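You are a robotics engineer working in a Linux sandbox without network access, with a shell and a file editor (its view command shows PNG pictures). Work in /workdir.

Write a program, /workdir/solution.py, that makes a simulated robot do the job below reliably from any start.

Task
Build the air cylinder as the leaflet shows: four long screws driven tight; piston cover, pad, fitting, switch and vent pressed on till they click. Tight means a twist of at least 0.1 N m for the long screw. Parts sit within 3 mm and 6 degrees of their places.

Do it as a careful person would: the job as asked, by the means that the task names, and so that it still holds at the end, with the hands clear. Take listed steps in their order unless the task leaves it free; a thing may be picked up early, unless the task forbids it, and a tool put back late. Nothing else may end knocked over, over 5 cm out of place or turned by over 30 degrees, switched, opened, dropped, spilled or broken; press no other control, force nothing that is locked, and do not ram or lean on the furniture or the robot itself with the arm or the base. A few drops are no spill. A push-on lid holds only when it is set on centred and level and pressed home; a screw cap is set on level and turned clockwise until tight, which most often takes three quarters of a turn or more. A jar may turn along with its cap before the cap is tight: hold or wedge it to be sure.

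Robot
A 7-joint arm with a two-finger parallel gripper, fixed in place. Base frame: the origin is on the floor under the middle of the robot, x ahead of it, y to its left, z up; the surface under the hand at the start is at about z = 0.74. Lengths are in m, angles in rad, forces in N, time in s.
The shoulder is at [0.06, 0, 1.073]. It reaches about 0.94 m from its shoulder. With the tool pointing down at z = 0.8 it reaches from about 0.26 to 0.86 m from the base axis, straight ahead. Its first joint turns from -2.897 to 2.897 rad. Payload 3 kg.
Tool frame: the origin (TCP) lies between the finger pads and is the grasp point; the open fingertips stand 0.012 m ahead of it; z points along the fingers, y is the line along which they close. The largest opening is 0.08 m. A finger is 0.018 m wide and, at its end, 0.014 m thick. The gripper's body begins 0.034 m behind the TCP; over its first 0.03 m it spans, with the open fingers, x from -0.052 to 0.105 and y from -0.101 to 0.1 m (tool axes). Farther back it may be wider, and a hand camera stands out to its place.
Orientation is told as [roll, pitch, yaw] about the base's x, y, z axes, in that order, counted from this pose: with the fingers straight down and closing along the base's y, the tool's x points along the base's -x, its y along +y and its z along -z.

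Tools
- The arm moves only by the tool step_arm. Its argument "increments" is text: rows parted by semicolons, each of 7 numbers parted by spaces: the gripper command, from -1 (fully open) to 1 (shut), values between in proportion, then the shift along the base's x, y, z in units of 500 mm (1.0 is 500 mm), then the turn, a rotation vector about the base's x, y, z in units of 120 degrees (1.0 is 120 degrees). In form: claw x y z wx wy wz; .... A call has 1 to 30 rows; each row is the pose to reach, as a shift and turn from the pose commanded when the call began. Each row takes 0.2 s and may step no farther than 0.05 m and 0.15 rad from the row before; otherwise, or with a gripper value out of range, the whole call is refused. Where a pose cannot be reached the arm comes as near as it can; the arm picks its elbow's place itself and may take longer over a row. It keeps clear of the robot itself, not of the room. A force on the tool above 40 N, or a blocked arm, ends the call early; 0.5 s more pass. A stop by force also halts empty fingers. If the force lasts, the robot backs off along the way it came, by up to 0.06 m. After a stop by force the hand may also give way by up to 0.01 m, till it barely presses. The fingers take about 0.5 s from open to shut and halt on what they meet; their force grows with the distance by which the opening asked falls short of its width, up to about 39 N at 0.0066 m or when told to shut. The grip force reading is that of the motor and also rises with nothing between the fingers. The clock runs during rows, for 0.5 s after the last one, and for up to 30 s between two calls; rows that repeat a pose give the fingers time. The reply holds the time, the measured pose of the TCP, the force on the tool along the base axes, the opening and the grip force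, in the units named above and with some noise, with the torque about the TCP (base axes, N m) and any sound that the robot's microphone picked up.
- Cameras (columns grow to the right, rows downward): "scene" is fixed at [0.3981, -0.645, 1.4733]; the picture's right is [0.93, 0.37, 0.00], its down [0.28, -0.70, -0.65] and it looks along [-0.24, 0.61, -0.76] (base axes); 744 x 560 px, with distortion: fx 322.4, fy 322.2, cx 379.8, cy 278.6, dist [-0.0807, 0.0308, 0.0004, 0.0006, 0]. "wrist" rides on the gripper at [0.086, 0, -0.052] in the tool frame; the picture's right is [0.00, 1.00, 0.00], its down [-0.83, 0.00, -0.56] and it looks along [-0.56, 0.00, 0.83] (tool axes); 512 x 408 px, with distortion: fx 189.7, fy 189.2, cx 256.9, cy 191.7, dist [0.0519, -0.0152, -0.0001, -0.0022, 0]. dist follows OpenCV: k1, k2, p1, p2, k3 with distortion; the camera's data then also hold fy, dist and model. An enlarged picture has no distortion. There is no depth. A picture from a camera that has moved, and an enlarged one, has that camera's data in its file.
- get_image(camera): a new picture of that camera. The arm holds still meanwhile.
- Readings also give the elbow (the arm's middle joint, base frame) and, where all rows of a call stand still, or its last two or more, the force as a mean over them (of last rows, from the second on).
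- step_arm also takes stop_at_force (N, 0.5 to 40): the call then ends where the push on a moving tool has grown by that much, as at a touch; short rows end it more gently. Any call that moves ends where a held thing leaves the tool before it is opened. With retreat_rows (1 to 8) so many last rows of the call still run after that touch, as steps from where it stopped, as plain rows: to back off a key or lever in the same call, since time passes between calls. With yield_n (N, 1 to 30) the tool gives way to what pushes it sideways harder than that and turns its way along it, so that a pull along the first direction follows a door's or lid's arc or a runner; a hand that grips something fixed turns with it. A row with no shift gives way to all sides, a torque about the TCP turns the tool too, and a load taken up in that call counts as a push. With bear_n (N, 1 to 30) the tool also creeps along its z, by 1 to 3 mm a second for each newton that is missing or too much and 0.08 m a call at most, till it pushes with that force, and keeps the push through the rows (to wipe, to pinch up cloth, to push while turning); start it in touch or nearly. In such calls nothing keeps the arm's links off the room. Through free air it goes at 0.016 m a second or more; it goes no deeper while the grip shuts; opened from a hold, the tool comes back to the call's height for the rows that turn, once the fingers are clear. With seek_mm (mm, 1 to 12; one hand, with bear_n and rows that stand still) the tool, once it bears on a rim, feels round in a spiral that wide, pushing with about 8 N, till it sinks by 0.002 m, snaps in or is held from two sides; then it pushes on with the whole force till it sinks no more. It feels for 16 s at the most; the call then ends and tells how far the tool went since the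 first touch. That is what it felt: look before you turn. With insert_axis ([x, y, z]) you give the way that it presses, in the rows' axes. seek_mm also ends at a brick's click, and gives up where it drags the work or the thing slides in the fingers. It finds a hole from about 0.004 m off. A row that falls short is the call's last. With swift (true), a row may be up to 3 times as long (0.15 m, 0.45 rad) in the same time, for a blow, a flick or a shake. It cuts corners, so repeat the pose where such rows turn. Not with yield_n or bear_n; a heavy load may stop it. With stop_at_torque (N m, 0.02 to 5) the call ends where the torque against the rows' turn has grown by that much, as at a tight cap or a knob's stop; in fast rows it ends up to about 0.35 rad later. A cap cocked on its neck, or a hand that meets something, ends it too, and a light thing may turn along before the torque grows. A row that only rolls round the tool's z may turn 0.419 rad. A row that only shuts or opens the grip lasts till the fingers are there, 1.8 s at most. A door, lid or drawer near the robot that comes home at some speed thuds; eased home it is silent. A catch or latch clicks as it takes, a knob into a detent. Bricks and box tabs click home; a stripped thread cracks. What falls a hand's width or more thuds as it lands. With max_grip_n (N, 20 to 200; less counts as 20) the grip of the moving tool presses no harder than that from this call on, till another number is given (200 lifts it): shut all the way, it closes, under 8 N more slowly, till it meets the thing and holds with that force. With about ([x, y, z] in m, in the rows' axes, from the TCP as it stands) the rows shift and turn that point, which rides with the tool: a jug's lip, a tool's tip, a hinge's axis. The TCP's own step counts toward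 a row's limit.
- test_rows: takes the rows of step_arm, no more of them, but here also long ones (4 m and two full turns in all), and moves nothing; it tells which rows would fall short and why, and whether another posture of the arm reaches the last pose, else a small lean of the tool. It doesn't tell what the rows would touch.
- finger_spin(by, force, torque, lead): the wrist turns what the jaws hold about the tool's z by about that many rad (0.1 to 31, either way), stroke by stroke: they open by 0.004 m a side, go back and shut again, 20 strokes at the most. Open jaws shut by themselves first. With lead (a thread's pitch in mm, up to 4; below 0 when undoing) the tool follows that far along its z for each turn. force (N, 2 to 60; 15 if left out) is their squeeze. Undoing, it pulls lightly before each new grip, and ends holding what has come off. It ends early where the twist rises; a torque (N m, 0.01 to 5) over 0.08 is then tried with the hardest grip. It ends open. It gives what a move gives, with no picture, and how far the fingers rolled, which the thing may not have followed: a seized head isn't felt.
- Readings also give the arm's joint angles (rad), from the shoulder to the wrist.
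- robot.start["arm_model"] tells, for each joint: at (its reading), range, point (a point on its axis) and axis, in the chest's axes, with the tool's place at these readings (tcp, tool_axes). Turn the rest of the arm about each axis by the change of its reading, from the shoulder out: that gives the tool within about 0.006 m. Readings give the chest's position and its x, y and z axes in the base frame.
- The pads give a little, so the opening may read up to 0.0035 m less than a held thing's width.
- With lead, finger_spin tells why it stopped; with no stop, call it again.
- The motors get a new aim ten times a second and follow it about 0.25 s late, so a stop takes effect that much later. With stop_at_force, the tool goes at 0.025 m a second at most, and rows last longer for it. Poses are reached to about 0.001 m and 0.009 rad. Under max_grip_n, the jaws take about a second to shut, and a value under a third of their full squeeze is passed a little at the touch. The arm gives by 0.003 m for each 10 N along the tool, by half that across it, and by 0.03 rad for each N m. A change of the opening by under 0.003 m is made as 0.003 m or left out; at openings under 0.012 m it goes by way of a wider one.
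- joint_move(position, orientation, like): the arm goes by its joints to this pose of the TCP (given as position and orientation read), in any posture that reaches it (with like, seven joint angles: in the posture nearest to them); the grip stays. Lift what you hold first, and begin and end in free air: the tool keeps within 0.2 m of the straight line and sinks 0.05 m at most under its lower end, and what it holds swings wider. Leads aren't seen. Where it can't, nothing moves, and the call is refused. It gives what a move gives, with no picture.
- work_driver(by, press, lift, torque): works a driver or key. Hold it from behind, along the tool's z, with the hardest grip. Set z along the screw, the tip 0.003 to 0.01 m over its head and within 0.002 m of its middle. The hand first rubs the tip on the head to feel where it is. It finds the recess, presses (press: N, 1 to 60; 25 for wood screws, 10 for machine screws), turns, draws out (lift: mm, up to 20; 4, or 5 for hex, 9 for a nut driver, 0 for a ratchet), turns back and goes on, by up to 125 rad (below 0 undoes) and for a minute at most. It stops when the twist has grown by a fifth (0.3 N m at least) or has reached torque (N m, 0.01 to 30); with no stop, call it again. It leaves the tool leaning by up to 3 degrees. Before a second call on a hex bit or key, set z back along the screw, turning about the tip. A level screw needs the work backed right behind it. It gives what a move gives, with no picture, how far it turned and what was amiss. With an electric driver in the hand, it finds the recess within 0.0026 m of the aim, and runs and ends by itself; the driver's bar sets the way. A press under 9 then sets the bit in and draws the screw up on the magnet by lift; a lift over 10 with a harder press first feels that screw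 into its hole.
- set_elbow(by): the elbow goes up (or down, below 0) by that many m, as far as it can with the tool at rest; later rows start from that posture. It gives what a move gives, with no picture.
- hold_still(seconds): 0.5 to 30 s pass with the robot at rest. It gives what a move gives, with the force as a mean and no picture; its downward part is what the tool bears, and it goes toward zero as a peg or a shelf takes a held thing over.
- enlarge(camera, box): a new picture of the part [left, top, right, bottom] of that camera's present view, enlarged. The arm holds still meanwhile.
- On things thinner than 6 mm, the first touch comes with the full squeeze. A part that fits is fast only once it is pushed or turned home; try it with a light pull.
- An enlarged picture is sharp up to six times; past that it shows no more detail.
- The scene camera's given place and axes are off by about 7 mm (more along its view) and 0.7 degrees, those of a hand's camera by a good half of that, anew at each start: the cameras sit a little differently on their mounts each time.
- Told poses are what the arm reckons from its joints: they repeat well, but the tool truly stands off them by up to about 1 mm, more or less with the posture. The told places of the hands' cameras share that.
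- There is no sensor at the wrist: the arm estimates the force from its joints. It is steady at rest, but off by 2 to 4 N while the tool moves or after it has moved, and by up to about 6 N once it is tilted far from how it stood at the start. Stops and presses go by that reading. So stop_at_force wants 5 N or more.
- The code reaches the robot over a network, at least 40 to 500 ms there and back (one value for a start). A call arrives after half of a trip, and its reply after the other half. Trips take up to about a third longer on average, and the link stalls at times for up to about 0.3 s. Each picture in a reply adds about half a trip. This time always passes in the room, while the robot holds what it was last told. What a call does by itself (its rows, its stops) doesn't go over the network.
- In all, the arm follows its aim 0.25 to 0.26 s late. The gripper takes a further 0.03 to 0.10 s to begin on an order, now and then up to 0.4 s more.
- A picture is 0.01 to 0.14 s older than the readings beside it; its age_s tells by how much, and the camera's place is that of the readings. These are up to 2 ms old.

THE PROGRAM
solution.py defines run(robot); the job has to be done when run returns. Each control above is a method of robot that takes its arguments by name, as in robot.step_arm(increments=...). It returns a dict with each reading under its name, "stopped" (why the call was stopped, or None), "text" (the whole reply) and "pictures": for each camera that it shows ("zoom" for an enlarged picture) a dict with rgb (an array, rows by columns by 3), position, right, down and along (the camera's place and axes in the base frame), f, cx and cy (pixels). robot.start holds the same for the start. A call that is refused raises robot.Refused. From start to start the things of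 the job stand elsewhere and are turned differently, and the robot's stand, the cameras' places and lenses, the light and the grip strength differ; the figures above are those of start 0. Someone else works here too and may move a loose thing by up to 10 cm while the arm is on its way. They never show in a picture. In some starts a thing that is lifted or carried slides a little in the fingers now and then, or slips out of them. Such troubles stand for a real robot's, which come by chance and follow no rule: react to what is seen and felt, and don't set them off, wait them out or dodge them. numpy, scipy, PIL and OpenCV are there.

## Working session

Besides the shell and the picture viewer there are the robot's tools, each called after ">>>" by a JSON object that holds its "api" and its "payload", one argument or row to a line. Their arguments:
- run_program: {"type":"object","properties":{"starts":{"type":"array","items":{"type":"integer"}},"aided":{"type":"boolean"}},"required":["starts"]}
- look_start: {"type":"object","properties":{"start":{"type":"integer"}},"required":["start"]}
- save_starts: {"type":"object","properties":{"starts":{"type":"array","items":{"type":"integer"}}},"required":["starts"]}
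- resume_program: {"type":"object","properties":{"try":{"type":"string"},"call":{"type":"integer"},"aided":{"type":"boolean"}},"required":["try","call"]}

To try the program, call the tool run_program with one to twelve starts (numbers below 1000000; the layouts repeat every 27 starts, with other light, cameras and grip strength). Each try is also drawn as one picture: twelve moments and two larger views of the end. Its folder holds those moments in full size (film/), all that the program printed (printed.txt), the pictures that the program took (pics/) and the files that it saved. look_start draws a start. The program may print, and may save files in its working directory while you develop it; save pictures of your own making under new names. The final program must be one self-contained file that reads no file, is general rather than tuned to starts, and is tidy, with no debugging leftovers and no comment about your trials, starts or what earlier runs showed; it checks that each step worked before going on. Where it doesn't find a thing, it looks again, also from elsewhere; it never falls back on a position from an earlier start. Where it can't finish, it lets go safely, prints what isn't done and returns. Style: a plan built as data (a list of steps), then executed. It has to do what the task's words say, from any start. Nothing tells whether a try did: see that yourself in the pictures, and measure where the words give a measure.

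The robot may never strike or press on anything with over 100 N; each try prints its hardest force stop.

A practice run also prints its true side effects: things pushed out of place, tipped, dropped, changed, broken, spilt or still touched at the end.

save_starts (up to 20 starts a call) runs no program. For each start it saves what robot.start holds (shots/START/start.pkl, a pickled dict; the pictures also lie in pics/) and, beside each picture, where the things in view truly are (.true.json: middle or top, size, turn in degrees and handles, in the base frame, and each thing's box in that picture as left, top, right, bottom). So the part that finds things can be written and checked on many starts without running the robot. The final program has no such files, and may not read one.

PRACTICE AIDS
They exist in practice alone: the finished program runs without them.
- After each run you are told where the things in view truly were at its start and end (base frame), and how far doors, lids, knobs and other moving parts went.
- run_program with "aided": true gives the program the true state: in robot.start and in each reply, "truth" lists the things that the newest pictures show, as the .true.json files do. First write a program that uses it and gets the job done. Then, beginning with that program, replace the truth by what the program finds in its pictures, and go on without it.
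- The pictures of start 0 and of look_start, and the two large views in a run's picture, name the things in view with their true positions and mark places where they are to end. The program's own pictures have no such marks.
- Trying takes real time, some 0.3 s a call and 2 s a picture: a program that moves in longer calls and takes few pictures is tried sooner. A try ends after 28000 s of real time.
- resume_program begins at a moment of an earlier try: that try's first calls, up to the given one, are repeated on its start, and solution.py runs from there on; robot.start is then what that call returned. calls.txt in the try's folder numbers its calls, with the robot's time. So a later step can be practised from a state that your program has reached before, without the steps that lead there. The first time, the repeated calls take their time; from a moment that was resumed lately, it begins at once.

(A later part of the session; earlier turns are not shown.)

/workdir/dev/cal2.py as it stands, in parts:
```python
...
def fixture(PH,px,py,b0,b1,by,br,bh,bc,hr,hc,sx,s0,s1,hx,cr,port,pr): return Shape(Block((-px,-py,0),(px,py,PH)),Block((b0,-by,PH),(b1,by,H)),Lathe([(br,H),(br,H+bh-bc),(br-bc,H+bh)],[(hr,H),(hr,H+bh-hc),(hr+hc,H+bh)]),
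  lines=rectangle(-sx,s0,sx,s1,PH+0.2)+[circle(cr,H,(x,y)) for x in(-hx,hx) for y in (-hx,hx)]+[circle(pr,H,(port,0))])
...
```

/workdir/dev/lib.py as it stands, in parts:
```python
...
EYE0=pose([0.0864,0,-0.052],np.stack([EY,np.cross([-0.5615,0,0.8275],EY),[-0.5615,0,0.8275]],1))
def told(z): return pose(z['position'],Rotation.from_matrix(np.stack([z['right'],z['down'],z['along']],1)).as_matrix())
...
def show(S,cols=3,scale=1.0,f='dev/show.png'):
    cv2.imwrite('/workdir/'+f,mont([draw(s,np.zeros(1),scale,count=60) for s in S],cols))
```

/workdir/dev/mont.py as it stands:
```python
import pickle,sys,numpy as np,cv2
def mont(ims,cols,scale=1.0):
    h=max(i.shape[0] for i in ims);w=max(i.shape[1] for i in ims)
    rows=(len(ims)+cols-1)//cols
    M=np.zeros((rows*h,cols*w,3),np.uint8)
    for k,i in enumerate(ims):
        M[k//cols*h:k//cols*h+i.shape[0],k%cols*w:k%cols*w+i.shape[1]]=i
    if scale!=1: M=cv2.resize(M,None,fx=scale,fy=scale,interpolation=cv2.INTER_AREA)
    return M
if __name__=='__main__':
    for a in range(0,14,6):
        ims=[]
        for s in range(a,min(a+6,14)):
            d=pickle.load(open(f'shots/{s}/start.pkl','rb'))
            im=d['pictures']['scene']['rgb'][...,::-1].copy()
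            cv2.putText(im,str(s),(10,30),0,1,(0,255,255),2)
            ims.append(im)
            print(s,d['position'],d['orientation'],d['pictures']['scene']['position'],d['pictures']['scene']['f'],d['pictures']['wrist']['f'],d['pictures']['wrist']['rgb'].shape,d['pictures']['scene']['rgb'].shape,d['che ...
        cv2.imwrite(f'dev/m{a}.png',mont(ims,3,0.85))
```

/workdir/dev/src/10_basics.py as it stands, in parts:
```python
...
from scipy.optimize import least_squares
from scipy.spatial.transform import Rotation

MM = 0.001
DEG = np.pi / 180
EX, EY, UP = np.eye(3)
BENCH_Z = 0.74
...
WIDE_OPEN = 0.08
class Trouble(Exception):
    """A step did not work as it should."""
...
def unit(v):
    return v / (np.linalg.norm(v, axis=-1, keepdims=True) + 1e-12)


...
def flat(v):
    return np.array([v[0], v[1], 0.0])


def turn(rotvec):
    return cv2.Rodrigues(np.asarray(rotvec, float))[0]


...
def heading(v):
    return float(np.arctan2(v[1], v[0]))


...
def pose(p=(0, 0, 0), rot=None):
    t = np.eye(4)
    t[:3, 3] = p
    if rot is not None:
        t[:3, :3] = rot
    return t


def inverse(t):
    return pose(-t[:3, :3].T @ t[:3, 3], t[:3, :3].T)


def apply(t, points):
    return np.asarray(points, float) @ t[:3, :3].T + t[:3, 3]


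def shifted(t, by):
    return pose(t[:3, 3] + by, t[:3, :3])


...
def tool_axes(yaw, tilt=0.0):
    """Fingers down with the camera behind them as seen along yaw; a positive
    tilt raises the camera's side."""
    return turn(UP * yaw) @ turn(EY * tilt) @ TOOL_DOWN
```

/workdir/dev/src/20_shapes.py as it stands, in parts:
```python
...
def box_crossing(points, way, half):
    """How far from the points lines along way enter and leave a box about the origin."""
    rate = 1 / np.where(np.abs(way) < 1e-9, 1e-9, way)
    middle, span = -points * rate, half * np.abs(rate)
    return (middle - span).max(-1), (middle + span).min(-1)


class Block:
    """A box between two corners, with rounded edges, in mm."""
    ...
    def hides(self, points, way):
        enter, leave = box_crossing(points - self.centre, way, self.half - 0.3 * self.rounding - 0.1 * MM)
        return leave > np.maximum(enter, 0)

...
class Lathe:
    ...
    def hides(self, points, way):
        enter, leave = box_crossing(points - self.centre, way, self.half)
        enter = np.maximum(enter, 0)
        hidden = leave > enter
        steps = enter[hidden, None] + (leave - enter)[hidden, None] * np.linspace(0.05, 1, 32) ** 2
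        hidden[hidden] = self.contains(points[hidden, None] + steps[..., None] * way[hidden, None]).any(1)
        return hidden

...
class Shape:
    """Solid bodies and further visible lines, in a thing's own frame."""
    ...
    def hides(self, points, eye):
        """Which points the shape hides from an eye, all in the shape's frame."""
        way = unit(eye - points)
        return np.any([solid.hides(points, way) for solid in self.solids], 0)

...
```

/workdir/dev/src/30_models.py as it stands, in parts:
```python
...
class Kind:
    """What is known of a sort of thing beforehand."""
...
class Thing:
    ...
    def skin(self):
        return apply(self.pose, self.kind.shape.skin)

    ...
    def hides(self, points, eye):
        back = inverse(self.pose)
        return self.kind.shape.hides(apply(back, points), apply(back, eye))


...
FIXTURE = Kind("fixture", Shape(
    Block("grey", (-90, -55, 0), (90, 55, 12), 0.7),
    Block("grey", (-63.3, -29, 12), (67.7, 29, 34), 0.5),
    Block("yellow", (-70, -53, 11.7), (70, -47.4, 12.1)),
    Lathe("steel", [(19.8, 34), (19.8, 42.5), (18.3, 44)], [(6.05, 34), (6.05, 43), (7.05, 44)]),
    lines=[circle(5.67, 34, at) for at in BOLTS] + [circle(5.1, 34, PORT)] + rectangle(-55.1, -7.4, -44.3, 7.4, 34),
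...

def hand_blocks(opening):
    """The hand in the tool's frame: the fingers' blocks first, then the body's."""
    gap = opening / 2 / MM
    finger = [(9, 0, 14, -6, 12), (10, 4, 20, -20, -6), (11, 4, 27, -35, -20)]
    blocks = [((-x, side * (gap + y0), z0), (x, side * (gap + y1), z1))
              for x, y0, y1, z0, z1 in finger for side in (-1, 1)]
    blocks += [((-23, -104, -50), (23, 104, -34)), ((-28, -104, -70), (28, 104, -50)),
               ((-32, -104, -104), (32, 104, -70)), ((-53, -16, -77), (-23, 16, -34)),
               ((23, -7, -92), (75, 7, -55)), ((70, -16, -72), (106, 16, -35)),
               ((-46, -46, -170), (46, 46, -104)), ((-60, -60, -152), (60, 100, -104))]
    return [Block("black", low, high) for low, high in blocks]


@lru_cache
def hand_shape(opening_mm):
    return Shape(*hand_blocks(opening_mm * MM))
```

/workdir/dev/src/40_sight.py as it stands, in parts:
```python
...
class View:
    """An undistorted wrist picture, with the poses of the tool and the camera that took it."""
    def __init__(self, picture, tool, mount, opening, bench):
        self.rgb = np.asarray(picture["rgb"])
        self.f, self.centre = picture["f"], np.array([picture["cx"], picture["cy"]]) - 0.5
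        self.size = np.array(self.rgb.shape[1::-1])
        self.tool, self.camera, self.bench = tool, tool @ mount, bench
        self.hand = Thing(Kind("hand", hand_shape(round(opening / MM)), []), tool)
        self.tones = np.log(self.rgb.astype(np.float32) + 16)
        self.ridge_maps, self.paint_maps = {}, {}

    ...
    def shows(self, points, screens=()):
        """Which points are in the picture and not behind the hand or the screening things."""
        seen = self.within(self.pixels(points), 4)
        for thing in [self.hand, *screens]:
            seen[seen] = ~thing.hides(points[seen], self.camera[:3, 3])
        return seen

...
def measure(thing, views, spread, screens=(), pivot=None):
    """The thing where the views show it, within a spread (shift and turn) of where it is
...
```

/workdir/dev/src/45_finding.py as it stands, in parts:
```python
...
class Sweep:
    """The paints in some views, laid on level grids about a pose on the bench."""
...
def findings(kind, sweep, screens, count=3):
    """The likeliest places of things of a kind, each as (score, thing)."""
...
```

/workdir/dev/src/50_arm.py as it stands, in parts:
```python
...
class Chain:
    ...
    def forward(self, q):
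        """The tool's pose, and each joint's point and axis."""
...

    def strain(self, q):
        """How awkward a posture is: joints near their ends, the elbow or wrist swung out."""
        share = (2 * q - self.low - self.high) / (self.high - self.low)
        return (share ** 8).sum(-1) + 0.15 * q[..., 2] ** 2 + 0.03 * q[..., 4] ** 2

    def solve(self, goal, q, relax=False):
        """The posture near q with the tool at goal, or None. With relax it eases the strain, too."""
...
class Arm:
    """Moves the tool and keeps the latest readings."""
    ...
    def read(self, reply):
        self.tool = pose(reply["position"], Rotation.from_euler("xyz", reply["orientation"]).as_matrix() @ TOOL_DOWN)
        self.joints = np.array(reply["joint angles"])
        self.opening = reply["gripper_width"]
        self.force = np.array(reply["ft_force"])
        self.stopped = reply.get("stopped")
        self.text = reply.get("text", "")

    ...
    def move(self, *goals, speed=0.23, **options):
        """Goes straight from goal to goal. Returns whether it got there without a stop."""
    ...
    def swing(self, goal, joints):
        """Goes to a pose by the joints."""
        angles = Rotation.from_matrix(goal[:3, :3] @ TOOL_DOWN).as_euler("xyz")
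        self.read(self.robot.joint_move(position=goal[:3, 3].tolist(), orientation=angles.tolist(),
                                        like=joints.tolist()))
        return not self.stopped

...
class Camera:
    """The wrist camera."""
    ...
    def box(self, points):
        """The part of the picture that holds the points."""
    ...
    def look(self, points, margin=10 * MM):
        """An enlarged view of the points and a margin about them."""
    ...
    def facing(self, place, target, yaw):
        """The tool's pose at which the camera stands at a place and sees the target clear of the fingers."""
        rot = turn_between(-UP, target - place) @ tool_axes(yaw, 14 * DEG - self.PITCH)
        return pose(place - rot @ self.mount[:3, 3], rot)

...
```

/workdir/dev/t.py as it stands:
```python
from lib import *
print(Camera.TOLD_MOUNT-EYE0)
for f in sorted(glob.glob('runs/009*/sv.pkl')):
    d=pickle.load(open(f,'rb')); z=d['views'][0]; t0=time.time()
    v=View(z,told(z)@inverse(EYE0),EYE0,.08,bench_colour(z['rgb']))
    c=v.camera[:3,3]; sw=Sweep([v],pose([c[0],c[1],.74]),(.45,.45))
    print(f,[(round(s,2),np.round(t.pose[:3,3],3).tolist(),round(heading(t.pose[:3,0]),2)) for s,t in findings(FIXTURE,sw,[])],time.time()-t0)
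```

```bash
cd /workdir && python3 - <<'E'
s=open('/workdir/dev/src/20_shapes.py').read()
s=s.replace("return leave > np.maximum(enter, 0)","return np.minimum(leave, 1) > np.maximum(enter, 0)")
s=s.replace("        enter = np.maximum(enter, 0)\n","        enter, leave = np.maximum(enter, 0), np.minimum(leave, 1)\n")
s=s.replace('''        way = unit(eye - points)
        return np.any([solid.hides(points, way) for''','''        return np.any([solid.hides(points, eye - points) for''')
open('/workdir/dev/src/20_shapes.py','w').write(s)
s=open('/workdir/dev/src/30_models.py').read()
a=s.index('def hand_blocks')
s=s[:a]+'''@lru_cache
def fingers_shape(opening_mm):
    """The fingers in the tool's frame."""
    gap = opening_mm / 2
    return Shape(*[Block("black", (-x, side * (gap + y0), z0), (x, side * (gap + y1), z1)) for side in (-1, 1)
                   for x, y0, y1, z0, z1 in [(9, 0, 14, -6, 12), (10, 4, 20, -20, -6), (11, 4, 27, -35, -20)]])


PALM = Shape(Block("white", (-23, -104, -50), (23, 104, -34)), Block("white", (-28, -104, -70), (28, 104, -50)),
             Block("white", (-32, -104, -104), (32, 104, -70)), Block("black", (-53, -16, -77), (-23, 16, -34)))
WRIST = Shape(Block("black", (23, -7, -92), (75, 7, -55)), Block("black", (70, -16, -72), (106, 16, -35)),
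              Block("white", (-46, -46, -170), (46, 46, -104)), Block("white", (-60, -60, -152), (60, 100, -104)))


@lru_cache
def hand_kind(opening_mm):
    """What the wrist camera can see of the hand."""
    return Kind("hand", Shape(*fingers_shape(opening_mm).solids, *PALM.solids), [])


'''
open('/workdir/dev/src/30_models.py','w').write(s)
s=open('/workdir/dev/src/40_sight.py').read()
s=s.replace('Thing(Kind("hand", hand_shape(round(opening / MM)), []), tool)','Thing(hand_kind(round(opening / MM)), tool)')
open('/workdir/dev/src/40_sight.py','w').write(s)
E
python3 dev/t.py
```

```text
[[ 0.  0. -0.  0.]
 [ 0.  0.  0.  0.]
 [ 0. -0. -0.  0.]
 [ 0.  0.  0.  0.]]
runs/009_start11/sv.pkl [(0.45, [0.401, 0.428, 0.74], -0.78), (0.16, [0.351, 0.335, 0.74], 2.37), (0.13, [0.375, 0.455, 0.74], -0.64)] 0.40122127532958984
runs/009_start14/sv.pkl [(0.48, [0.51, 0.326, 0.74], -0.78), (0.25, [0.537, 0.3, 0.74], -0.77), (0.23, [0.483, 0.352, 0.74], -0.77)] 0.34438443183898926
runs/009_start2/sv.pkl [(0.55, [0.541, 0.362, 0.74], -0.78), (0.53, [0.542, 0.361, 0.74], -0.78), (0.32, [0.524, 0.379, 0.74], -0.78)] 0.34041547775268555
runs/009_start22/sv.pkl [(0.41, [0.574, 0.257, 0.74], -0.79), (0.13, [0.616, 0.217, 0.74], -0.61), (0.09, [0.581, 0.128, 0.74], 0.71)] 0.3346283435821533
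runs/009_start3/sv.pkl [(0.52, [0.647, 0.181, 0.74], -0.78), (0.13, [0.615, 0.209, 0.74], -0.63), (0.12, [0.665, 0.173, 0.74], -0.49)] 0.3353090286254883
runs/009_start7/sv.pkl [(0.53, [0.633, -0.186, 0.74], -1.57), (0.23, [0.633, -0.224, 0.74], -1.54), (0.13, [0.632, -0.146, 0.74], -1.44)] 0.33463263511657715
```

```bash
cd /workdir && python3 - <<'E'
import pickle,numpy as np
np.set_printoptions(suppress=True,precision=3)
for s in (4,7):
    d=pickle.load(open(f'shots/{s}/start.pkl','rb')); m=d['arm_model']
    for k in range(7): print(m['at'][k],m['range'][k],m['point'][k],m['axis'][k])
    print(m['tcp'],m['tool_axes'],d['position'],d['orientation'])
print([ (s,np.round(pickle.load(open(f'shots/{s}/start.pkl','rb'))['position'],2).tolist(),round(pickle.load(open(f'shots/{s}/start.pkl','rb'))['orientation'][2],2)) for s in range(30)])
E
ls runs/012_start4/film; python3 -c "
import cv2,glob
fs=sorted(glob.glob('/workdir/runs/012_start4/film/*'))
print(cv2.imread(fs[0]).shape)
import numpy as np
cv2.imwrite('/workdir/dev/show.png',np.hstack([cv2.imread(f) for f in (fs[2],fs[9],fs[11])]))"
```

```text
0.03787 [-2.86234, 2.86234] [0.06, 0.0, 0.0] [0.0, 0.0, 1.0]
-0.40212 [-1.72788, 1.72788] [0.06, 0.0, 0.0] [-0.0379, 0.9993, 0.0]
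0.00925 [-2.86234, 2.86234] [-0.0636, -0.0047, 0.2908] [-0.3911, -0.0148, 0.9202]
2.53439 [0.10472, 3.03687] [0.0122, -0.001, 0.3231] [-0.0465, 0.9989, -0.0036]
0.00454 [-2.86234, 2.86234] [0.3808, 0.0156, 0.1885] [0.8457, 0.0374, -0.5324]
1.00897 [-0.57596, 3.12414] [0.3808, 0.0156, 0.1885] [-0.0441, 0.999, 0.0002]
0.04503 [-3.64774, 2.07694] [0.4688, 0.0195, 0.0815] [0.0004, 0.0002, -1.0]
[0.4688, 0.0195, -0.0185] [[-1.0, 0.0009, -0.0004], [0.0009, 1.0, 0.0002], [0.0004, 0.0002, -1.0]] [0.469, 0.0195, 1.0546] [0.0, 0.0, -0.002]
0.12671 [-2.86234, 2.86234] [0.06, 0.0, 0.0] [0.0, 0.0, 1.0]
-0.44017 [-1.72788, 1.72788] [0.06, 0.0, 0.0] [-0.1264, 0.992, 0.0]
-0.8135 [-2.86234, 2.86234] [-0.0735, -0.017, 0.2859] [-0.4226, -0.0539, 0.9047]
2.44294 [0.10472, 3.03687] [-0.0151, -0.07, 0.31] [0.5653, 0.7646, 0.3096]
-0.36669 [-2.86234, 2.86234] [0.3065, -0.2562, 0.1828] [0.7793, -0.3719, -0.5045]
1.04214 [-0.57596, 3.12414] [0.3065, -0.2562, 0.1828] [0.4307, 0.9025, 0.0]
-0.44488 [-3.64774, 2.07694] [0.3859, -0.2941, 0.0758] [-0.0001, 0.0, -1.0]
[0.3859, -0.2941, -0.0242] [[-1.0, 0.0004, 0.0001], [0.0004, 1.0, 0.0], [-0.0001, 0.0, -1.0]] [0.3859, -0.2941, 1.049] [0.0, 0.0, 0.0]
[(0, [0.37, 0.32, 1.01], 0.0), (1, [-0.02, 0.48, 1.06], 0.0), (2, [0.24, 0.49, 1.01], 0.01), (3, [0.49, 0.04, 1.07], 0.0), (4, [0.47, 0.02, 1.05], -0.0), (5, [0.46, -0.12, 1.02], 0.0), (6, [0.26, 0.43, 1.01], 0.0), (7, [0.39, -0.29, 1.05], 0.0), (8, [0.06, 0.45, 1.0], -0.0), (9, [0.43, -0.07, 1.03], 0.0), (10, [0.44, 0.21, 1.06], -0.0), (11, [0.32, 0.46, 1.07], 0.0), (12, [0.49, 0.13, 1.03], 0.0), (13, [0.52, -0.13, 1.09], 0.0), (14, [0.43, 0.22, 0.99], 0.0), (15, [0.44, -0.22, 1.02], -0.0), (16, [0.42, -0.06, 1.05], 0.0), (17, [0.39, 0.29, 1.06], -0.0), (18, [0.27, 0.41, 1.02], -0.0), (19, [0.29, 0.4, 1.05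], 0.0), (20, [0.36, 0.33, 1.04], 0.0), (21, [0.44, 0.24, 1.08], 0.0), (22, [0.45, -0.02, 1.0], 0.0), (23, [0.48, 0.07, 1.03], 0.0), (24, [0.05, 0.47, 1.08], 0.0), (25, [0.44, 0.23, 1.02], 0.0), (26, [-0.14, 0.48, 1.07], 0.0), (27, [0.38, -0.09, 1.04], 0.0), (28, [0.03, 0.48, 1.07], 0.0), (29, [0.19, 0.45, 1.06], 0.0)]
00_0s.png
01_8s.png
02_14s.png
03_19s.png
04_25s.png
05_32s.png
06_32s.png
07_38s.png
08_43s.png
09_51s.png
10_57s.png
11_59s.png
(400, 640, 3)
```

View /workdir/dev/show.png

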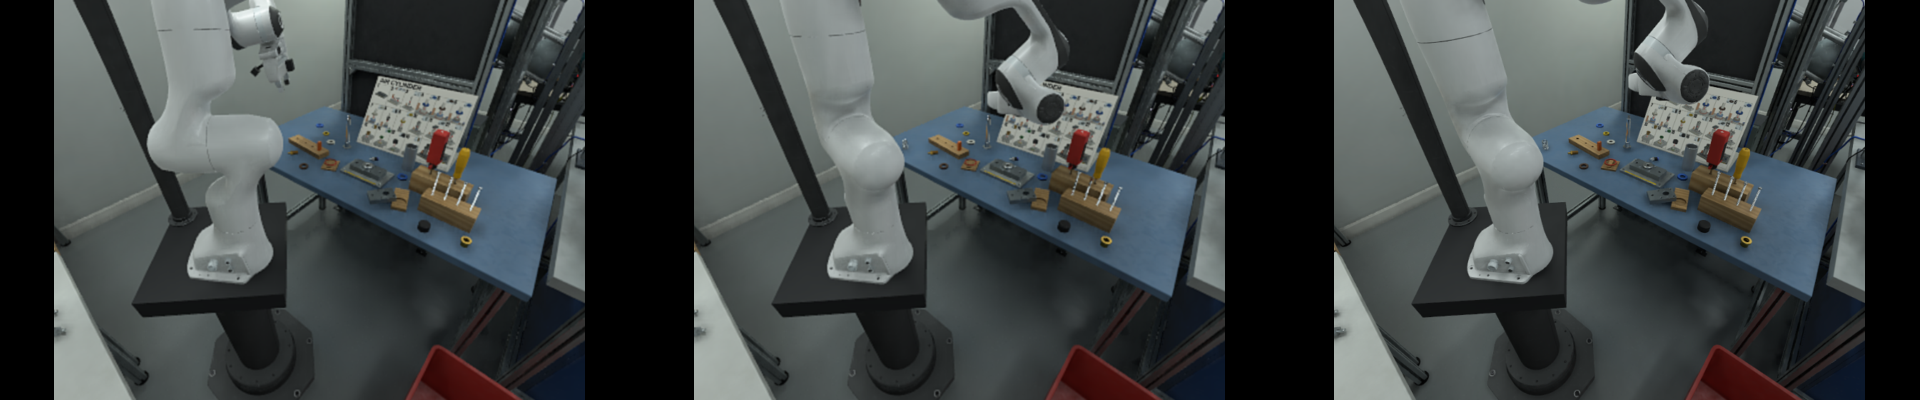

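```bash
cd /workdir && sed -i 's/Block("white", (-46, -46, -170), (46, 46, -104)), Block("white", (-60, -60, -152), (60, 100, -104)))/Block("white", (-45, -45, -170), (45, 45, -104)), Block("white", (-33, -95, -152), (33, 95, -104)))/' dev/src/30_models.py && python3 - <<'E'
s=open('/workdir/dev/src/50_arm.py').read()
s=s.replace('''    def strain(self, q):''','''    def balls(self, q):
        """Balls that hold the wrist and the forearm: their centres and radii."""
        _, points, axes = self.forward(q)
        wrist, fore, side, motor = points[4], axes[4], axes[5], points[6] - 0.107 * axes[6]
        balls = [(motor, 0.052), (motor - 0.04 * axes[6], 0.052), ((motor + wrist) / 2, 0.055), (wrist, 0.062),
                 (wrist + 0.07 * side, 0.062), (wrist + 0.08 * side - 0.08 * fore, 0.05),
                 (wrist + 0.06 * side - 0.16 * fore, 0.05), (wrist - 0.25 * fore, 0.075), (points[3], 0.1)]
        return np.array([centre for centre, _ in balls]), np.array([radius for _, radius in balls])

    def strain(self, q):''')
open('/workdir/dev/src/50_arm.py','w').write(s)
s=open('/workdir/dev/src/40_sight.py').read()
s=s.replace('''        self.tool, self.camera, self.bench = tool, tool @ mount, bench
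''','''        self.tool, self.camera, self.bench = tool, tool @ mount, bench
''')
open('/workdir/dev/src/40_sight.py','w').write(s)
E
cat > dev/src/60_room.py <<'E'
# ---------------------------------------------------------------- keeping clear

@lru_cache
def hand_boxes(opening_mm):
    """The hand's boxes in the tool's frame: centres, half sizes, and which of them are fingers."""
    fingers = fingers_shape(opening_mm).solids
    boxes = [*fingers, *PALM.solids, *WRIST.solids]
    return (np.array([box.centre for box in boxes]), np.array([box.half for box in boxes]),
            np.arange(len(boxes)) < len(fingers))


def hand_lowest(tool, opening):
    """The height of the lowest corner of each of the hand's boxes."""
    centres, halves, _ = hand_boxes(round(opening / MM))
    return apply(tool, centres)[:, 2] - halves @ np.abs(tool[2, :3])


def lift_needed(tool, opening, points, margin):
    """How far above a pose the hand has to stop, as it comes straight down, to keep a margin from the
    points (its body keeps 2 mm more) and to clear the bench. Zero if it gets there."""
    centres, halves, is_finger = hand_boxes(round(opening / MM))
    halves = halves + margin + 2 * MM * ~is_finger[:, None]
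    lowest = hand_lowest(tool, opening)
    lift = max(0.0, (BENCH_Z + np.where(is_finger, 1, 6) * MM - lowest).max() - 1e-6)
    local = apply(inverse(tool), points[points[:, 2] > lowest.min() - 2 * margin - 4 * MM])
    for centre, half in zip(centres, halves):
        enter, leave = box_crossing(local - centre, -tool[2, :3], half)
        lift = max(lift, leave[leave > enter].max(initial=0))
    return lift


def arm_room(chain, joints, points):
    """How far the wrist and the forearm stay from the bench and the points."""
    centres, radii = chain.balls(joints)
    room = (centres[:, 2] - radii).min() - BENCH_Z
    points = points[points[:, 2] > BENCH_Z + room - 0.05]
    return (np.linalg.norm(points[:, None] - centres, axis=-1) - radii).min(initial=room)


def around(points, place, radius):
    return points[np.linalg.norm(points[:, :2] - place[:2], axis=1) < radius]


class Pilot:
    """Takes the hand, and what it holds, from place to place above the things on the bench."""
    CRUISE = 0.2

    def __init__(self, arm, things):
        self.arm, self.chain, self.things = arm, arm.chain, things
        self.load = None            # the held thing, with its pose in the tool's frame

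    def obstacles(self, *without):
        return np.vstack([np.empty((0, 3))] + [thing.skin for thing in self.things if thing not in without])

    def load_skin(self, tool):
        return apply(tool, self.load.skin[::5]) if self.load else np.empty((0, 3))

    def raised(self, tool, height):
        lowest = min(hand_lowest(tool, self.arm.opening).min(), self.load_skin(tool)[:, 2].min(initial=9))
        return shifted(tool, UP * max(0.0, BENCH_Z + height - lowest))

    def swing_is_clear(self, start, end, points):
        for joints in np.linspace(start, end, int(np.abs(end - start).max() / 0.04) + 2):
            tool = self.chain.forward(joints)[0]
            load = self.load_skin(tool)
            lowest = min(hand_lowest(tool, WIDE_OPEN).min(), load[:, 2].min(initial=9))
            near = around(points, tool[:3, 3], 0.3)
            if (lowest < BENCH_Z + self.CRUISE - 0.03 or arm_room(self.chain, joints, points) < 0.02
                    or lift_needed(tool, self.arm.opening, near, 0.015) > 0
                    or (len(load) and len(near) and cKDTree(load).query(near)[0].min() < 0.02)):
                return False
        return True

    def legs(self, start, end):
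        """The swing between two postures, cut into legs that keep near a straight line."""
        path = np.array([self.chain.forward(joints)[0][:3, 3] for joints in np.linspace(start, end, 9)])
        if (np.linalg.norm(path - np.linspace(path[0], path[-1], 9), axis=1).max() < 0.15
                and path[:, 2].min() > min(path[0, 2], path[-1, 2]) - 0.035):
            return [end]
        return self.legs(start, (start + end) / 2) + self.legs((start + end) / 2, end)

    def route(self, goal, joints):
        """The lowest clear way to a pose: where to rise to, and the postures to swing through."""
        points = self.obstacles()
        points = points[points[:, 2] > BENCH_Z + self.CRUISE - 0.06]
        start, end = self.arm.joints, joints
        for height in np.arange(self.CRUISE, 0.5, 0.025):
            higher = self.chain.solve(self.raised(self.arm.tool, height), start)
            start = start if higher is None else higher
            higher = self.chain.solve(self.raised(goal, height), end)
            end = end if higher is None else higher
            if self.swing_is_clear(start, end, points):
                return self.chain.forward(start)[0], self.legs(start, end)
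        raise Trouble("there is no clear way for the arm")

    def travel(self, goal, joints=None):
        """Up, across and straight down to a pose."""
        if joints is None:
            joints = next(iter(self.chain.postures(goal)), None)
            if joints is None:
                raise Trouble("the place is out of reach")
        top, legs = self.route(goal, joints)
        arrived = top[2, 3] < self.arm.tool[2, 3] + 3 * MM or self.arm.move(top)
        for leg in legs:
            arrived = arrived and self.arm.swing(self.chain.forward(leg)[0], leg)
        if arrived and self.arm.tool[2, 3] > goal[2, 3] + 3 * MM:
            arrived = self.arm.move(goal)
        if not arrived:
            raise Trouble(f"the arm was stopped on its way ({self.arm.stopped})")


E
cat > dev/src/70_survey.py <<'E'
# ---------------------------------------------------------------- surveying the bench

class Surveyor:
    """Keeps the list of things on the bench in step with what the camera shows."""

    def __init__(self, pilot, camera):
        self.pilot, self.camera, self.things = pilot, camera, pilot.things
        self.fixture = None

    def look_from(self, place, points, yaw):
        """A view of the points from a place, or from as near to it as the arm gets."""
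        chain, target = self.pilot.chain, np.mean(points, 0)
        home = flat(chain.shoulder) + 0.48 * unit(flat(place - chain.shoulder)) + UP * place[2]
        for share in np.linspace(0, 1, 6):
            tool = self.camera.facing(place + share * (home - place), target, yaw)
            postures = chain.postures(tool)
            if postures and chain.strain(postures[0]) < 1.5:
                self.pilot.travel(tool, postures[0])
                return self.camera.look(points)
        raise Trouble("the camera cannot get there")

    def find_fixture(self):
        shoulder = self.pilot.chain.shoulder
        ahead = heading(self.pilot.arm.tool[:3, 3] - shoulder)
        for yaw in ahead + np.array([0, 0.6, -0.6, 1.2, -1.2]):
            middle = pose(flat(shoulder) + UP * BENCH_Z, turn(UP * yaw)) @ pose([0.55, 0, 0])
            corners = apply(middle, [[x, y, 0] for x in (-0.24, 0.24) for y in (-0.36, 0.36)])
            view = self.look_from(apply(middle, [-0.02, 0, 0.52]), corners, yaw)
            for score, thing in findings(FIXTURE, Sweep([view], middle, (0.42, 0.5)), [])[:1]:
                if score > 0.3 and view.shows(thing.skin).mean() > 0.6:
                    return thing
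        raise Trouble("the fixture is not to be seen")

    def overviews(self, height=0.5, depth=0.0):
        """Views of the whole bench, from a row of places above it."""
        frame = self.fixture.pose
        views, row = [], np.linspace(-0.48, 0.48, 6)
        for k, x in enumerate(row if apply(inverse(frame), self.pilot.arm.tool[:3, 3])[0] < 0 else row[::-1]):
            corners = apply(frame, [[0.85 * x + dx, y, 0] for dx in (-0.3, 0.3) for y in (-0.21, 0.29)])
            place = apply(frame, [x, depth + (0.06 if k % 2 else -0.08), height])
            views.append(self.look_from(place, corners, heading(frame[:3, 1])))
        return views

    def calibrate(self):
        """Finds the fixture and, from several sides of it, how the camera sits. Returns overviews."""
        self.fixture = self.find_fixture()
        centre, corners = self.fixture.centre, self.fixture.skin[::20]
        out = unit(flat(centre - self.pilot.chain.shoulder))
        close = [self.look_from(centre + UP * 0.31 - out * back, corners, heading(out) + yaw)
                 for back, yaw in [(0.0, 100 * DEG), (0.16, 10 * DEG), (0.02, -80 * DEG)]]
        wide = self.overviews()
        sightings = []
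        for view in close + wide:
            if view.shows(self.fixture.skin).mean() > 0.9:
                seen, support = measure(self.fixture, [view], [8 * MM, 8 * MM, 5 * MM, 0.01, 0.01, 0.02])
                sightings += [(view, seen)] if support > 0.4 else []
        if len(sightings) < 3:
            raise Trouble("the fixture is not seen well enough to calibrate the camera")
        self.fixture = self.camera.calibrate(sightings)
        for view in wide:
            view.camera = view.tool @ self.camera.mount
        self.sightings = sightings
        return wide


E
sed -i 's/^from scipy.spatial.transform import Rotation/from scipy.spatial import cKDTree\nfrom scipy.spatial.transform import Rotation/' dev/src/10_basics.py
cat > dev/e3.py <<'E'
import pickle
def run(robot):
    shots=[]; truth={}; real=robot.enlarge
    class R:
        start=robot.start; Refused=robot.Refused
        def __getattr__(s,n): return getattr(robot,n)
        def enlarge(s,**k):
            r=real(**k); shots.append(dict(r['pictures']['zoom'],tool=arm.tool,opening=arm.opening,q=arm.joints))
            T=r.get('truth') or []
            for t in (T['things'] if isinstance(T,dict) else T): truth[(t['name'],tuple(np.round(t['centre'],2)))]=t
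            return r
    arm=Arm(R()); cam=Camera(arm); sv=Surveyor(Pilot(arm,[]),cam)
    try: wide=sv.calibrate()
    finally: pickle.dump(dict(shots=shots,truth=list(truth.values()),mount=cam.mount,bench=cam.bench,fixture=sv.fixture and sv.fixture.pose,start={k:v for k,v in robot.start.items() if k!='pictures'}),open('sv.pkl','wb'))
    print(len(shots),len(sv.sightings),np.round((cam.mount-cam.TOLD_MOUNT)[:3,3]*1000,1),np.round(sv.fixture.pose[:3,3],4),np.round(np.mean(cam.offsets,0)*1000,1))
E
cat dev/src/*.py dev/e3.py > solution.py; python3 -c "exec(open('solution.py').read())"
```

```text
(no output)
```

>>> {"api": "run_program", "payload": {
  "starts": [4,7],
  "aided": true
}}

```text
start 4: the program crashed; ended at 19 s after 12 calls; force stops 0; side effects: none; picture: runs/013_start4/film.png
truly, at the start (base frame, m): piston rod middle [0.427, 0.562, 0.818], turned 165.0 degrees; piston seal middle [0.6, 0.322, 0.744], turned 70.0 degrees; magnet ring middle [0.231, 0.431, 0.744], turned -41.0 degrees; piston seal middle [0.327, 0.818, 0.744], turned 50.0 degrees; return spring middle [0.067, 0.602, 0.76], turned -47.0 degrees; bumper ring middle [0.35, 0.72, 0.744], turned 15.0 degrees; barrel gasket middle [0.338, 0.429, 0.758], turned -22.0 degrees; cylinder barrel middle [0.642, 0.386, 0.79], turned 56.0 degrees; front cap middle [0.485, 0.201, 0.753], turned 88.0 degrees; rod bush middle [0.672, -0.024, 0.751], turned 115.0 degrees; piston cover middle [0.362, 0.628, 0.744], turned 48.0 degrees; stopper pad middle [0.577, 0.051, 0.751], turned -125.0 degrees; air fitting middle [0.521, 0.455, 0.748], turned 3.0 degrees; vent filter middle [0.188, 0.537, 0.748], turned 11.0 degrees; piston switch middle [0.301, 0.524, 0.775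], turned -53.0 degrees; long screw middle [0.629, 0.141, 0.815], turned -45.0 degrees
truly, at the end (base frame, m): piston rod middle [0.427, 0.562, 0.818], turned 165.0 degrees; piston seal middle [0.6, 0.322, 0.744], turned 70.0 degrees; magnet ring middle [0.231, 0.431, 0.744], turned -41.0 degrees; piston seal middle [0.327, 0.818, 0.744], turned 50.0 degrees; return spring middle [0.067, 0.602, 0.76], turned -47.0 degrees; bumper ring middle [0.35, 0.72, 0.744], turned 15.0 degrees; barrel gasket middle [0.338, 0.429, 0.758], turned -22.0 degrees; cylinder barrel middle [0.642, 0.386, 0.79], turned 56.0 degrees; front cap middle [0.485, 0.201, 0.753], turned 88.0 degrees; rod bush middle [0.672, -0.024, 0.751], turned 115.0 degrees; piston cover middle [0.362, 0.628, 0.744], turned 48.0 degrees; stopper pad middle [0.577, 0.051, 0.751], turned -125.0 degrees; air fitting middle [0.521, 0.455, 0.748], turned 3.0 degrees; vent filter middle [0.188, 0.537, 0.748], turned 11.0 degrees; piston switch middle [0.301, 0.524, 0.775], turned -53.0 degrees; long screw middle [0.629, 0.141, 0.815], turned -45.0 degrees
Traceback (most recent call last):
  File "solution.py", line 1133, in run
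    try: wide=sv.calibrate()
              ~~~~~~~~~~~~^^
  File "solution.py", line 1101, in calibrate
    self.fixture = self.find_fixture()
                   ~~~~~~~~~~~~~~~~~^^
  File "solution.py", line 1087, in find_fixture
    raise Trouble("the fixture is not to be seen")
<run_path>.Trouble: the fixture is not to be seen

start 7: the program crashed; ended at 20 s after 12 calls; force stops 0; side effects: none; picture: runs/013_start7/film.png
truly, at the start (base frame, m): piston rod middle [0.577, 0.189, 0.818], turned 105.0 degrees; piston seal middle [0.599, -0.022, 0.744], turned -167.0 degrees; magnet ring middle [0.52, -0.217, 0.744], turned 9.0 degrees; piston seal middle [0.863, 0.259, 0.744], turned -128.0 degrees; return spring middle [0.788, 0.17, 0.76], turned 109.0 degrees; bumper ring middle [0.572, 0.088, 0.744], turned 107.0 degrees; barrel gasket middle [0.516, -0.005, 0.758], turned -75.0 degrees; cylinder barrel middle [0.596, -0.637, 0.79], turned -92.0 degrees; front cap middle [0.641, -0.312, 0.756], turned 156.0 degrees; rod bush middle [0.484, -0.637, 0.751], turned -90.0 degrees; wiper ring middle [0.773, -0.294, 0.744], turned 6.0 degrees; piston cover middle [0.521, 0.259, 0.744], turned -77.0 degrees; stopper pad middle [0.507, -0.469, 0.751], turned 46.0 degrees; air fitting middle [0.539, -0.095, 0.748], turned 127.0 degrees; vent filter middle [0.643, -0.031, 0.748], turned -5.0 degrees; piston switch middle [0.699, -0.006, 0.775], turned -92.0 degrees
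truly, at the end (base frame, m): piston rod middle [0.577, 0.189, 0.818], turned 105.0 degrees; piston seal middle [0.599, -0.022, 0.744], turned -167.0 degrees; magnet ring middle [0.52, -0.217, 0.744], turned 9.0 degrees; piston seal middle [0.863, 0.259, 0.744], turned -128.0 degrees; return spring middle [0.788, 0.17, 0.76], turned 109.0 degrees; bumper ring middle [0.572, 0.088, 0.744], turned 107.0 degrees; barrel gasket middle [0.516, -0.005, 0.758], turned -75.0 degrees; cylinder barrel middle [0.596, -0.637, 0.79], turned -92.0 degrees; front cap middle [0.641, -0.312, 0.756], turned 156.0 degrees; rod bush middle [0.484, -0.637, 0.751], turned -90.0 degrees; wiper ring middle [0.773, -0.294, 0.744], turned 6.0 degrees; piston cover middle [0.521, 0.259, 0.744], turned -77.0 degrees; stopper pad middle [0.507, -0.469, 0.751], turned 46.0 degrees; air fitting middle [0.539, -0.095, 0.748], turned 127.0 degrees; vent filter middle [0.643, -0.031, 0.748], turned -5.0 degrees; piston switch middle [0.699, -0.006, 0.775], turned -92.0 degrees
Traceback (most recent call last):
  File "solution.py", line 1133, in run
    try: wide=sv.calibrate()
              ~~~~~~~~~~~~^^
  File "solution.py", line 1101, in calibrate
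    self.fixture = self.find_fixture()
                   ~~~~~~~~~~~~~~~~~^^
  File "solution.py", line 1087, in find_fixture
    raise Trouble("the fixture is not to be seen")
<run_path>.Trouble: the fixture is not to be seen
```

```bash
cd /workdir && wc -l dev/src/*; cat > dev/t.py <<'E'
from lib import *
d=pickle.load(open('runs/013_start4/sv.pkl','rb')); print(d['bench'])
for z in d['shots']:
    v=View(z,told(z)@inverse(EYE0),EYE0,z['opening'],d['bench']); c=v.camera[:3,3]; sw=Sweep([v],pose([c[0],c[1],.74]),(.45,.45))
    print(z['opening'],z['f'],[(round(s,2),v.shows(t.skin).mean(),np.round(t.pose[:3,3],3).tolist(),round(heading(t.pose[:3,0]),2)) for s,t in findings(FIXTURE,sw,[])])
cv2.imwrite('dev/show.png',mont([z['rgb'][::-1,::-1,::-1] for z in d['shots']],3,.7))
E
python3 dev/t.py
```

```text
  104 dev/src/10_basics.py
  177 dev/src/20_shapes.py
  140 dev/src/30_models.py
  205 dev/src/40_sight.py
  124 dev/src/45_finding.py
  194 dev/src/50_arm.py
  111 dev/src/60_room.py
   65 dev/src/70_survey.py
 1120 total
[-0.0955  0.0075  4.8219]
0.0799 201.8 [(0.06, np.float64(0.5335397316821465), [0.701, 0.127, 0.74], -0.37), (0.05, np.float64(0.7034055727554179), [0.719, 0.114, 0.74], 2.4), (0.04, np.float64(0.6784313725490196), [0.72, 0.137, 0.74], -0.57)]
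0.0799 201.8 [(0.09, np.float64(1.0), [0.832, 0.618, 0.74], 1.7), (0.07, np.float64(1.0), [0.824, 0.668, 0.74], 1.61), (0.07, np.float64(1.0), [0.824, 0.657, 0.74], 0.21)]
0.0799 201.8 []
0.0799 201.8 [(0.08, np.float64(1.0), [0.593, 0.607, 0.74], -0.77), (0.06, np.float64(1.0), [0.63, 0.63, 0.74], -0.98), (0.06, np.float64(1.0), [0.571, 0.665, 0.74], 0.4)]
0.0799 201.8 [(0.03, np.float64(1.0), [-0.025, -0.875, 0.74], 0.0), (0.03, np.float64(1.0), [0.186, -0.774, 0.74], -1.97), (0.03, np.float64(1.0), [-0.045, -0.883, 0.74], -1.39)]
```

View /workdir/dev/show.png

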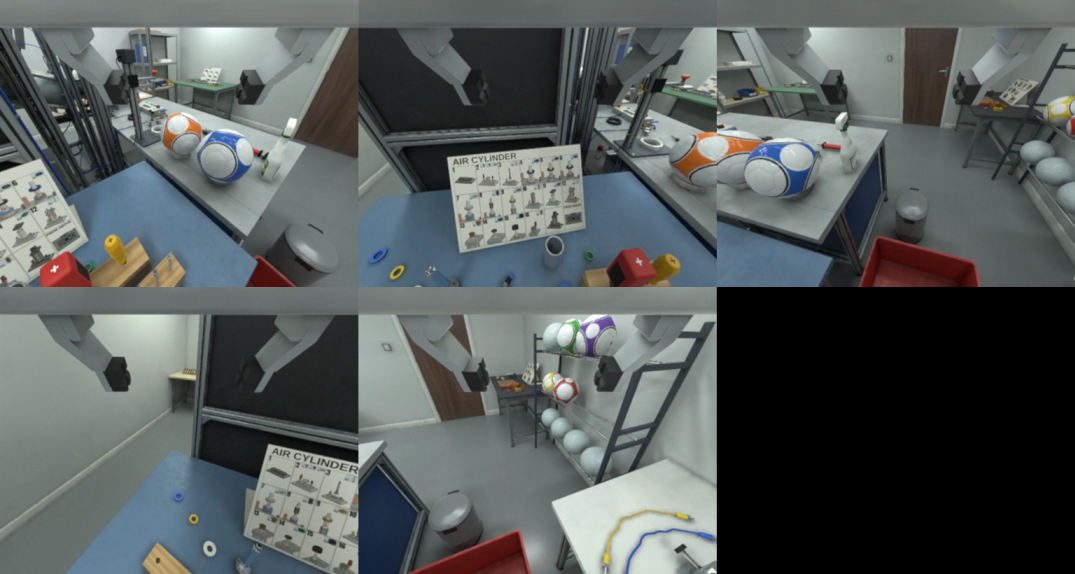

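```bash
cd /workdir && sed -i 's/tool_axes(yaw, 14 \* DEG - self.PITCH)/tool_axes(yaw, self.PITCH - 14 * DEG)/' dev/src/50_arm.py && cat dev/src/*.py dev/e3.py > solution.py
```

```text
(no output)
```

>>> {"api": "run_program", "payload": {
  "starts": [7],
  "aided": true
}}

```text
start 7: the program ran to its end; ended at 23 s after 20 calls; force stops 0; side effects: none; picture: runs/014_start7/film.png
truly, at the start (base frame, m): piston rod middle [0.577, 0.189, 0.818], turned 105.0 degrees; piston seal middle [0.599, -0.022, 0.744], turned -167.0 degrees; magnet ring middle [0.52, -0.217, 0.744], turned 9.0 degrees; piston seal middle [0.863, 0.259, 0.744], turned -128.0 degrees; return spring middle [0.788, 0.17, 0.76], turned 109.0 degrees; bumper ring middle [0.572, 0.088, 0.744], turned 107.0 degrees; barrel gasket middle [0.516, -0.005, 0.758], turned -75.0 degrees; cylinder barrel middle [0.596, -0.637, 0.79], turned -92.0 degrees; front cap middle [0.641, -0.312, 0.756], turned 156.0 degrees; rod bush middle [0.484, -0.637, 0.751], turned -90.0 degrees; wiper ring middle [0.773, -0.294, 0.744], turned 6.0 degrees; piston cover middle [0.521, 0.259, 0.744], turned -77.0 degrees; stopper pad middle [0.507, -0.469, 0.751], turned 46.0 degrees; air fitting middle [0.539, -0.095, 0.748], turned 127.0 degrees; vent filter middle [0.643, -0.031, 0.748], turned -5.0 degrees; piston switch middle [0.699, -0.006, 0.775], turned -92.0 degrees
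truly, at the end (base frame, m): piston rod middle [0.577, 0.189, 0.818], turned 105.0 degrees; piston seal middle [0.599, -0.022, 0.744], turned -167.0 degrees; magnet ring middle [0.52, -0.217, 0.744], turned 9.0 degrees; piston seal middle [0.863, 0.259, 0.744], turned -128.0 degrees; return spring middle [0.788, 0.17, 0.76], turned 109.0 degrees; bumper ring middle [0.572, 0.088, 0.744], turned 107.0 degrees; barrel gasket middle [0.516, -0.005, 0.758], turned -75.0 degrees; cylinder barrel middle [0.596, -0.637, 0.79], turned -92.0 degrees; front cap middle [0.641, -0.312, 0.756], turned 156.0 degrees; rod bush middle [0.484, -0.637, 0.751], turned -90.0 degrees; wiper ring middle [0.773, -0.294, 0.744], turned 6.0 degrees; piston cover middle [0.521, 0.259, 0.744], turned -77.0 degrees; stopper pad middle [0.507, -0.469, 0.751], turned 46.0 degrees; air fitting middle [0.539, -0.095, 0.748], turned 127.0 degrees; vent filter middle [0.643, -0.031, 0.748], turned -5.0 degrees; piston switch middle [0.699, -0.006, 0.775], turned -92.0 degrees
10 7 [ 0.9  0.7 -0.6] [ 0.6344 -0.1813  0.7395] [0.4 0.8 0.1]
```

```bash
cd /workdir && cat > dev/t.py <<'E'
from lib import *
d=pickle.load(open('runs/014_start7/sv.pkl','rb')); print(d['bench'])
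cv2.imwrite('dev/show.png',mont([z['rgb'][::-1,::-1,::-1] for z in d['shots']],4,.8))
print([z['f'] for z in d['shots']])
E
python3 dev/t.py
```

```text
[-0.2813  0.2311  4.8553]
[299.5, 605.1, 855.9, 605.1, 307.7, 317.4, 311.2, 329.4, 313.8, 324.4]
```

View /workdir/dev/show.png

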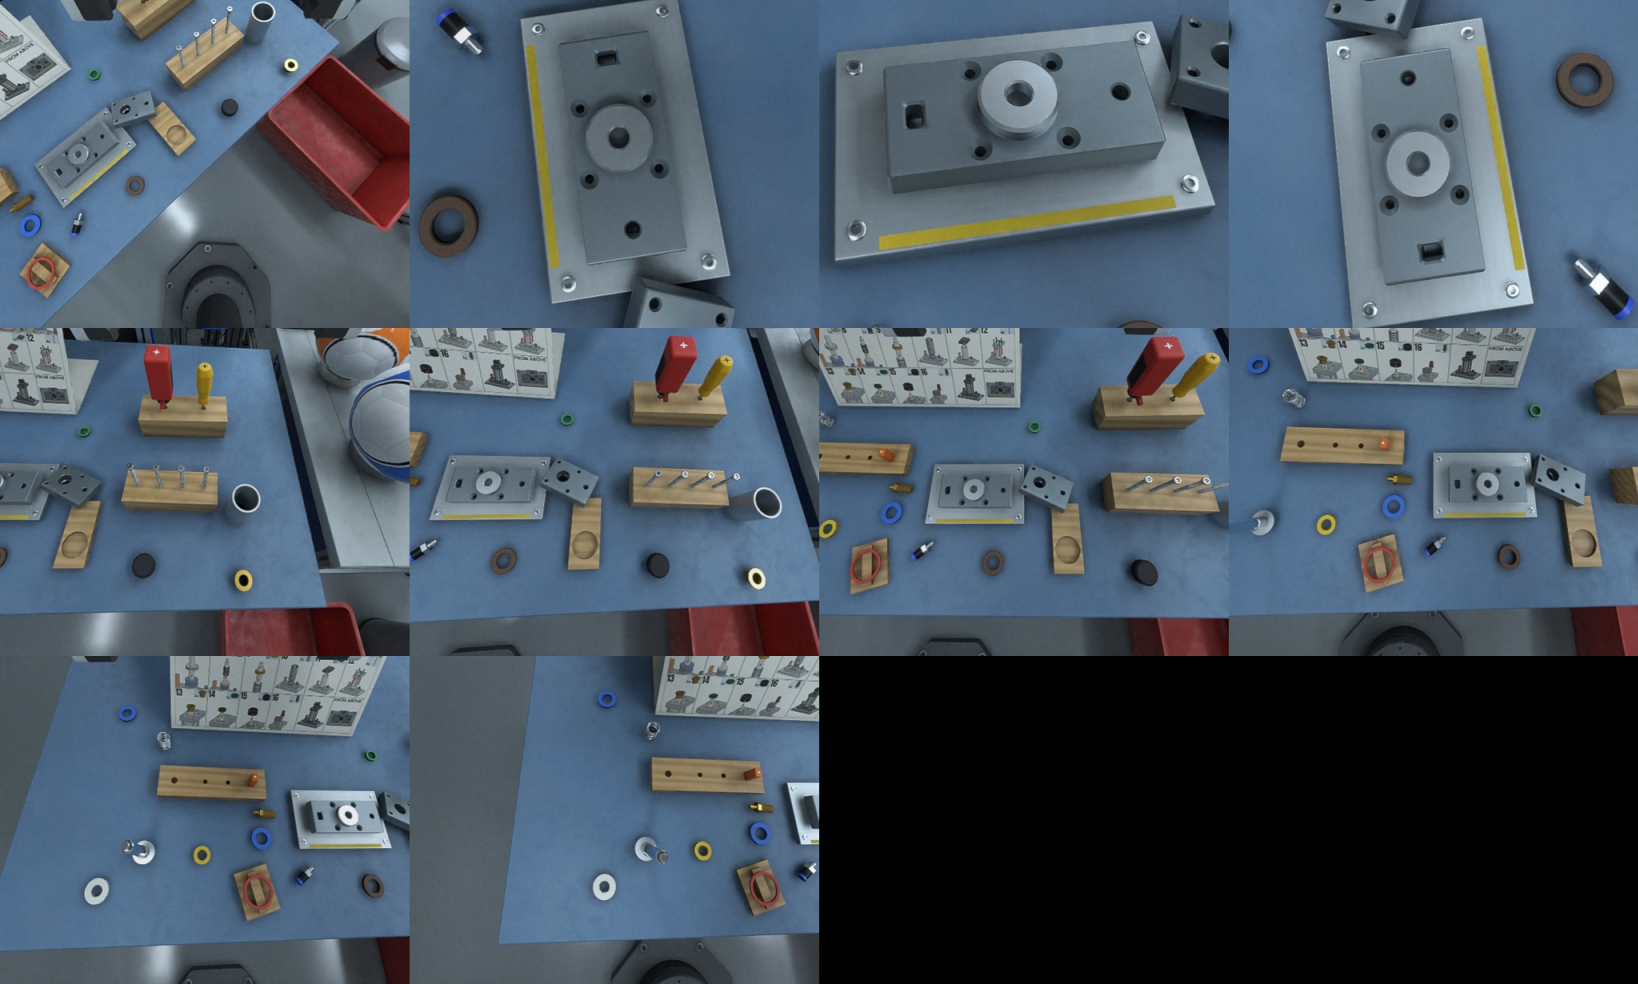

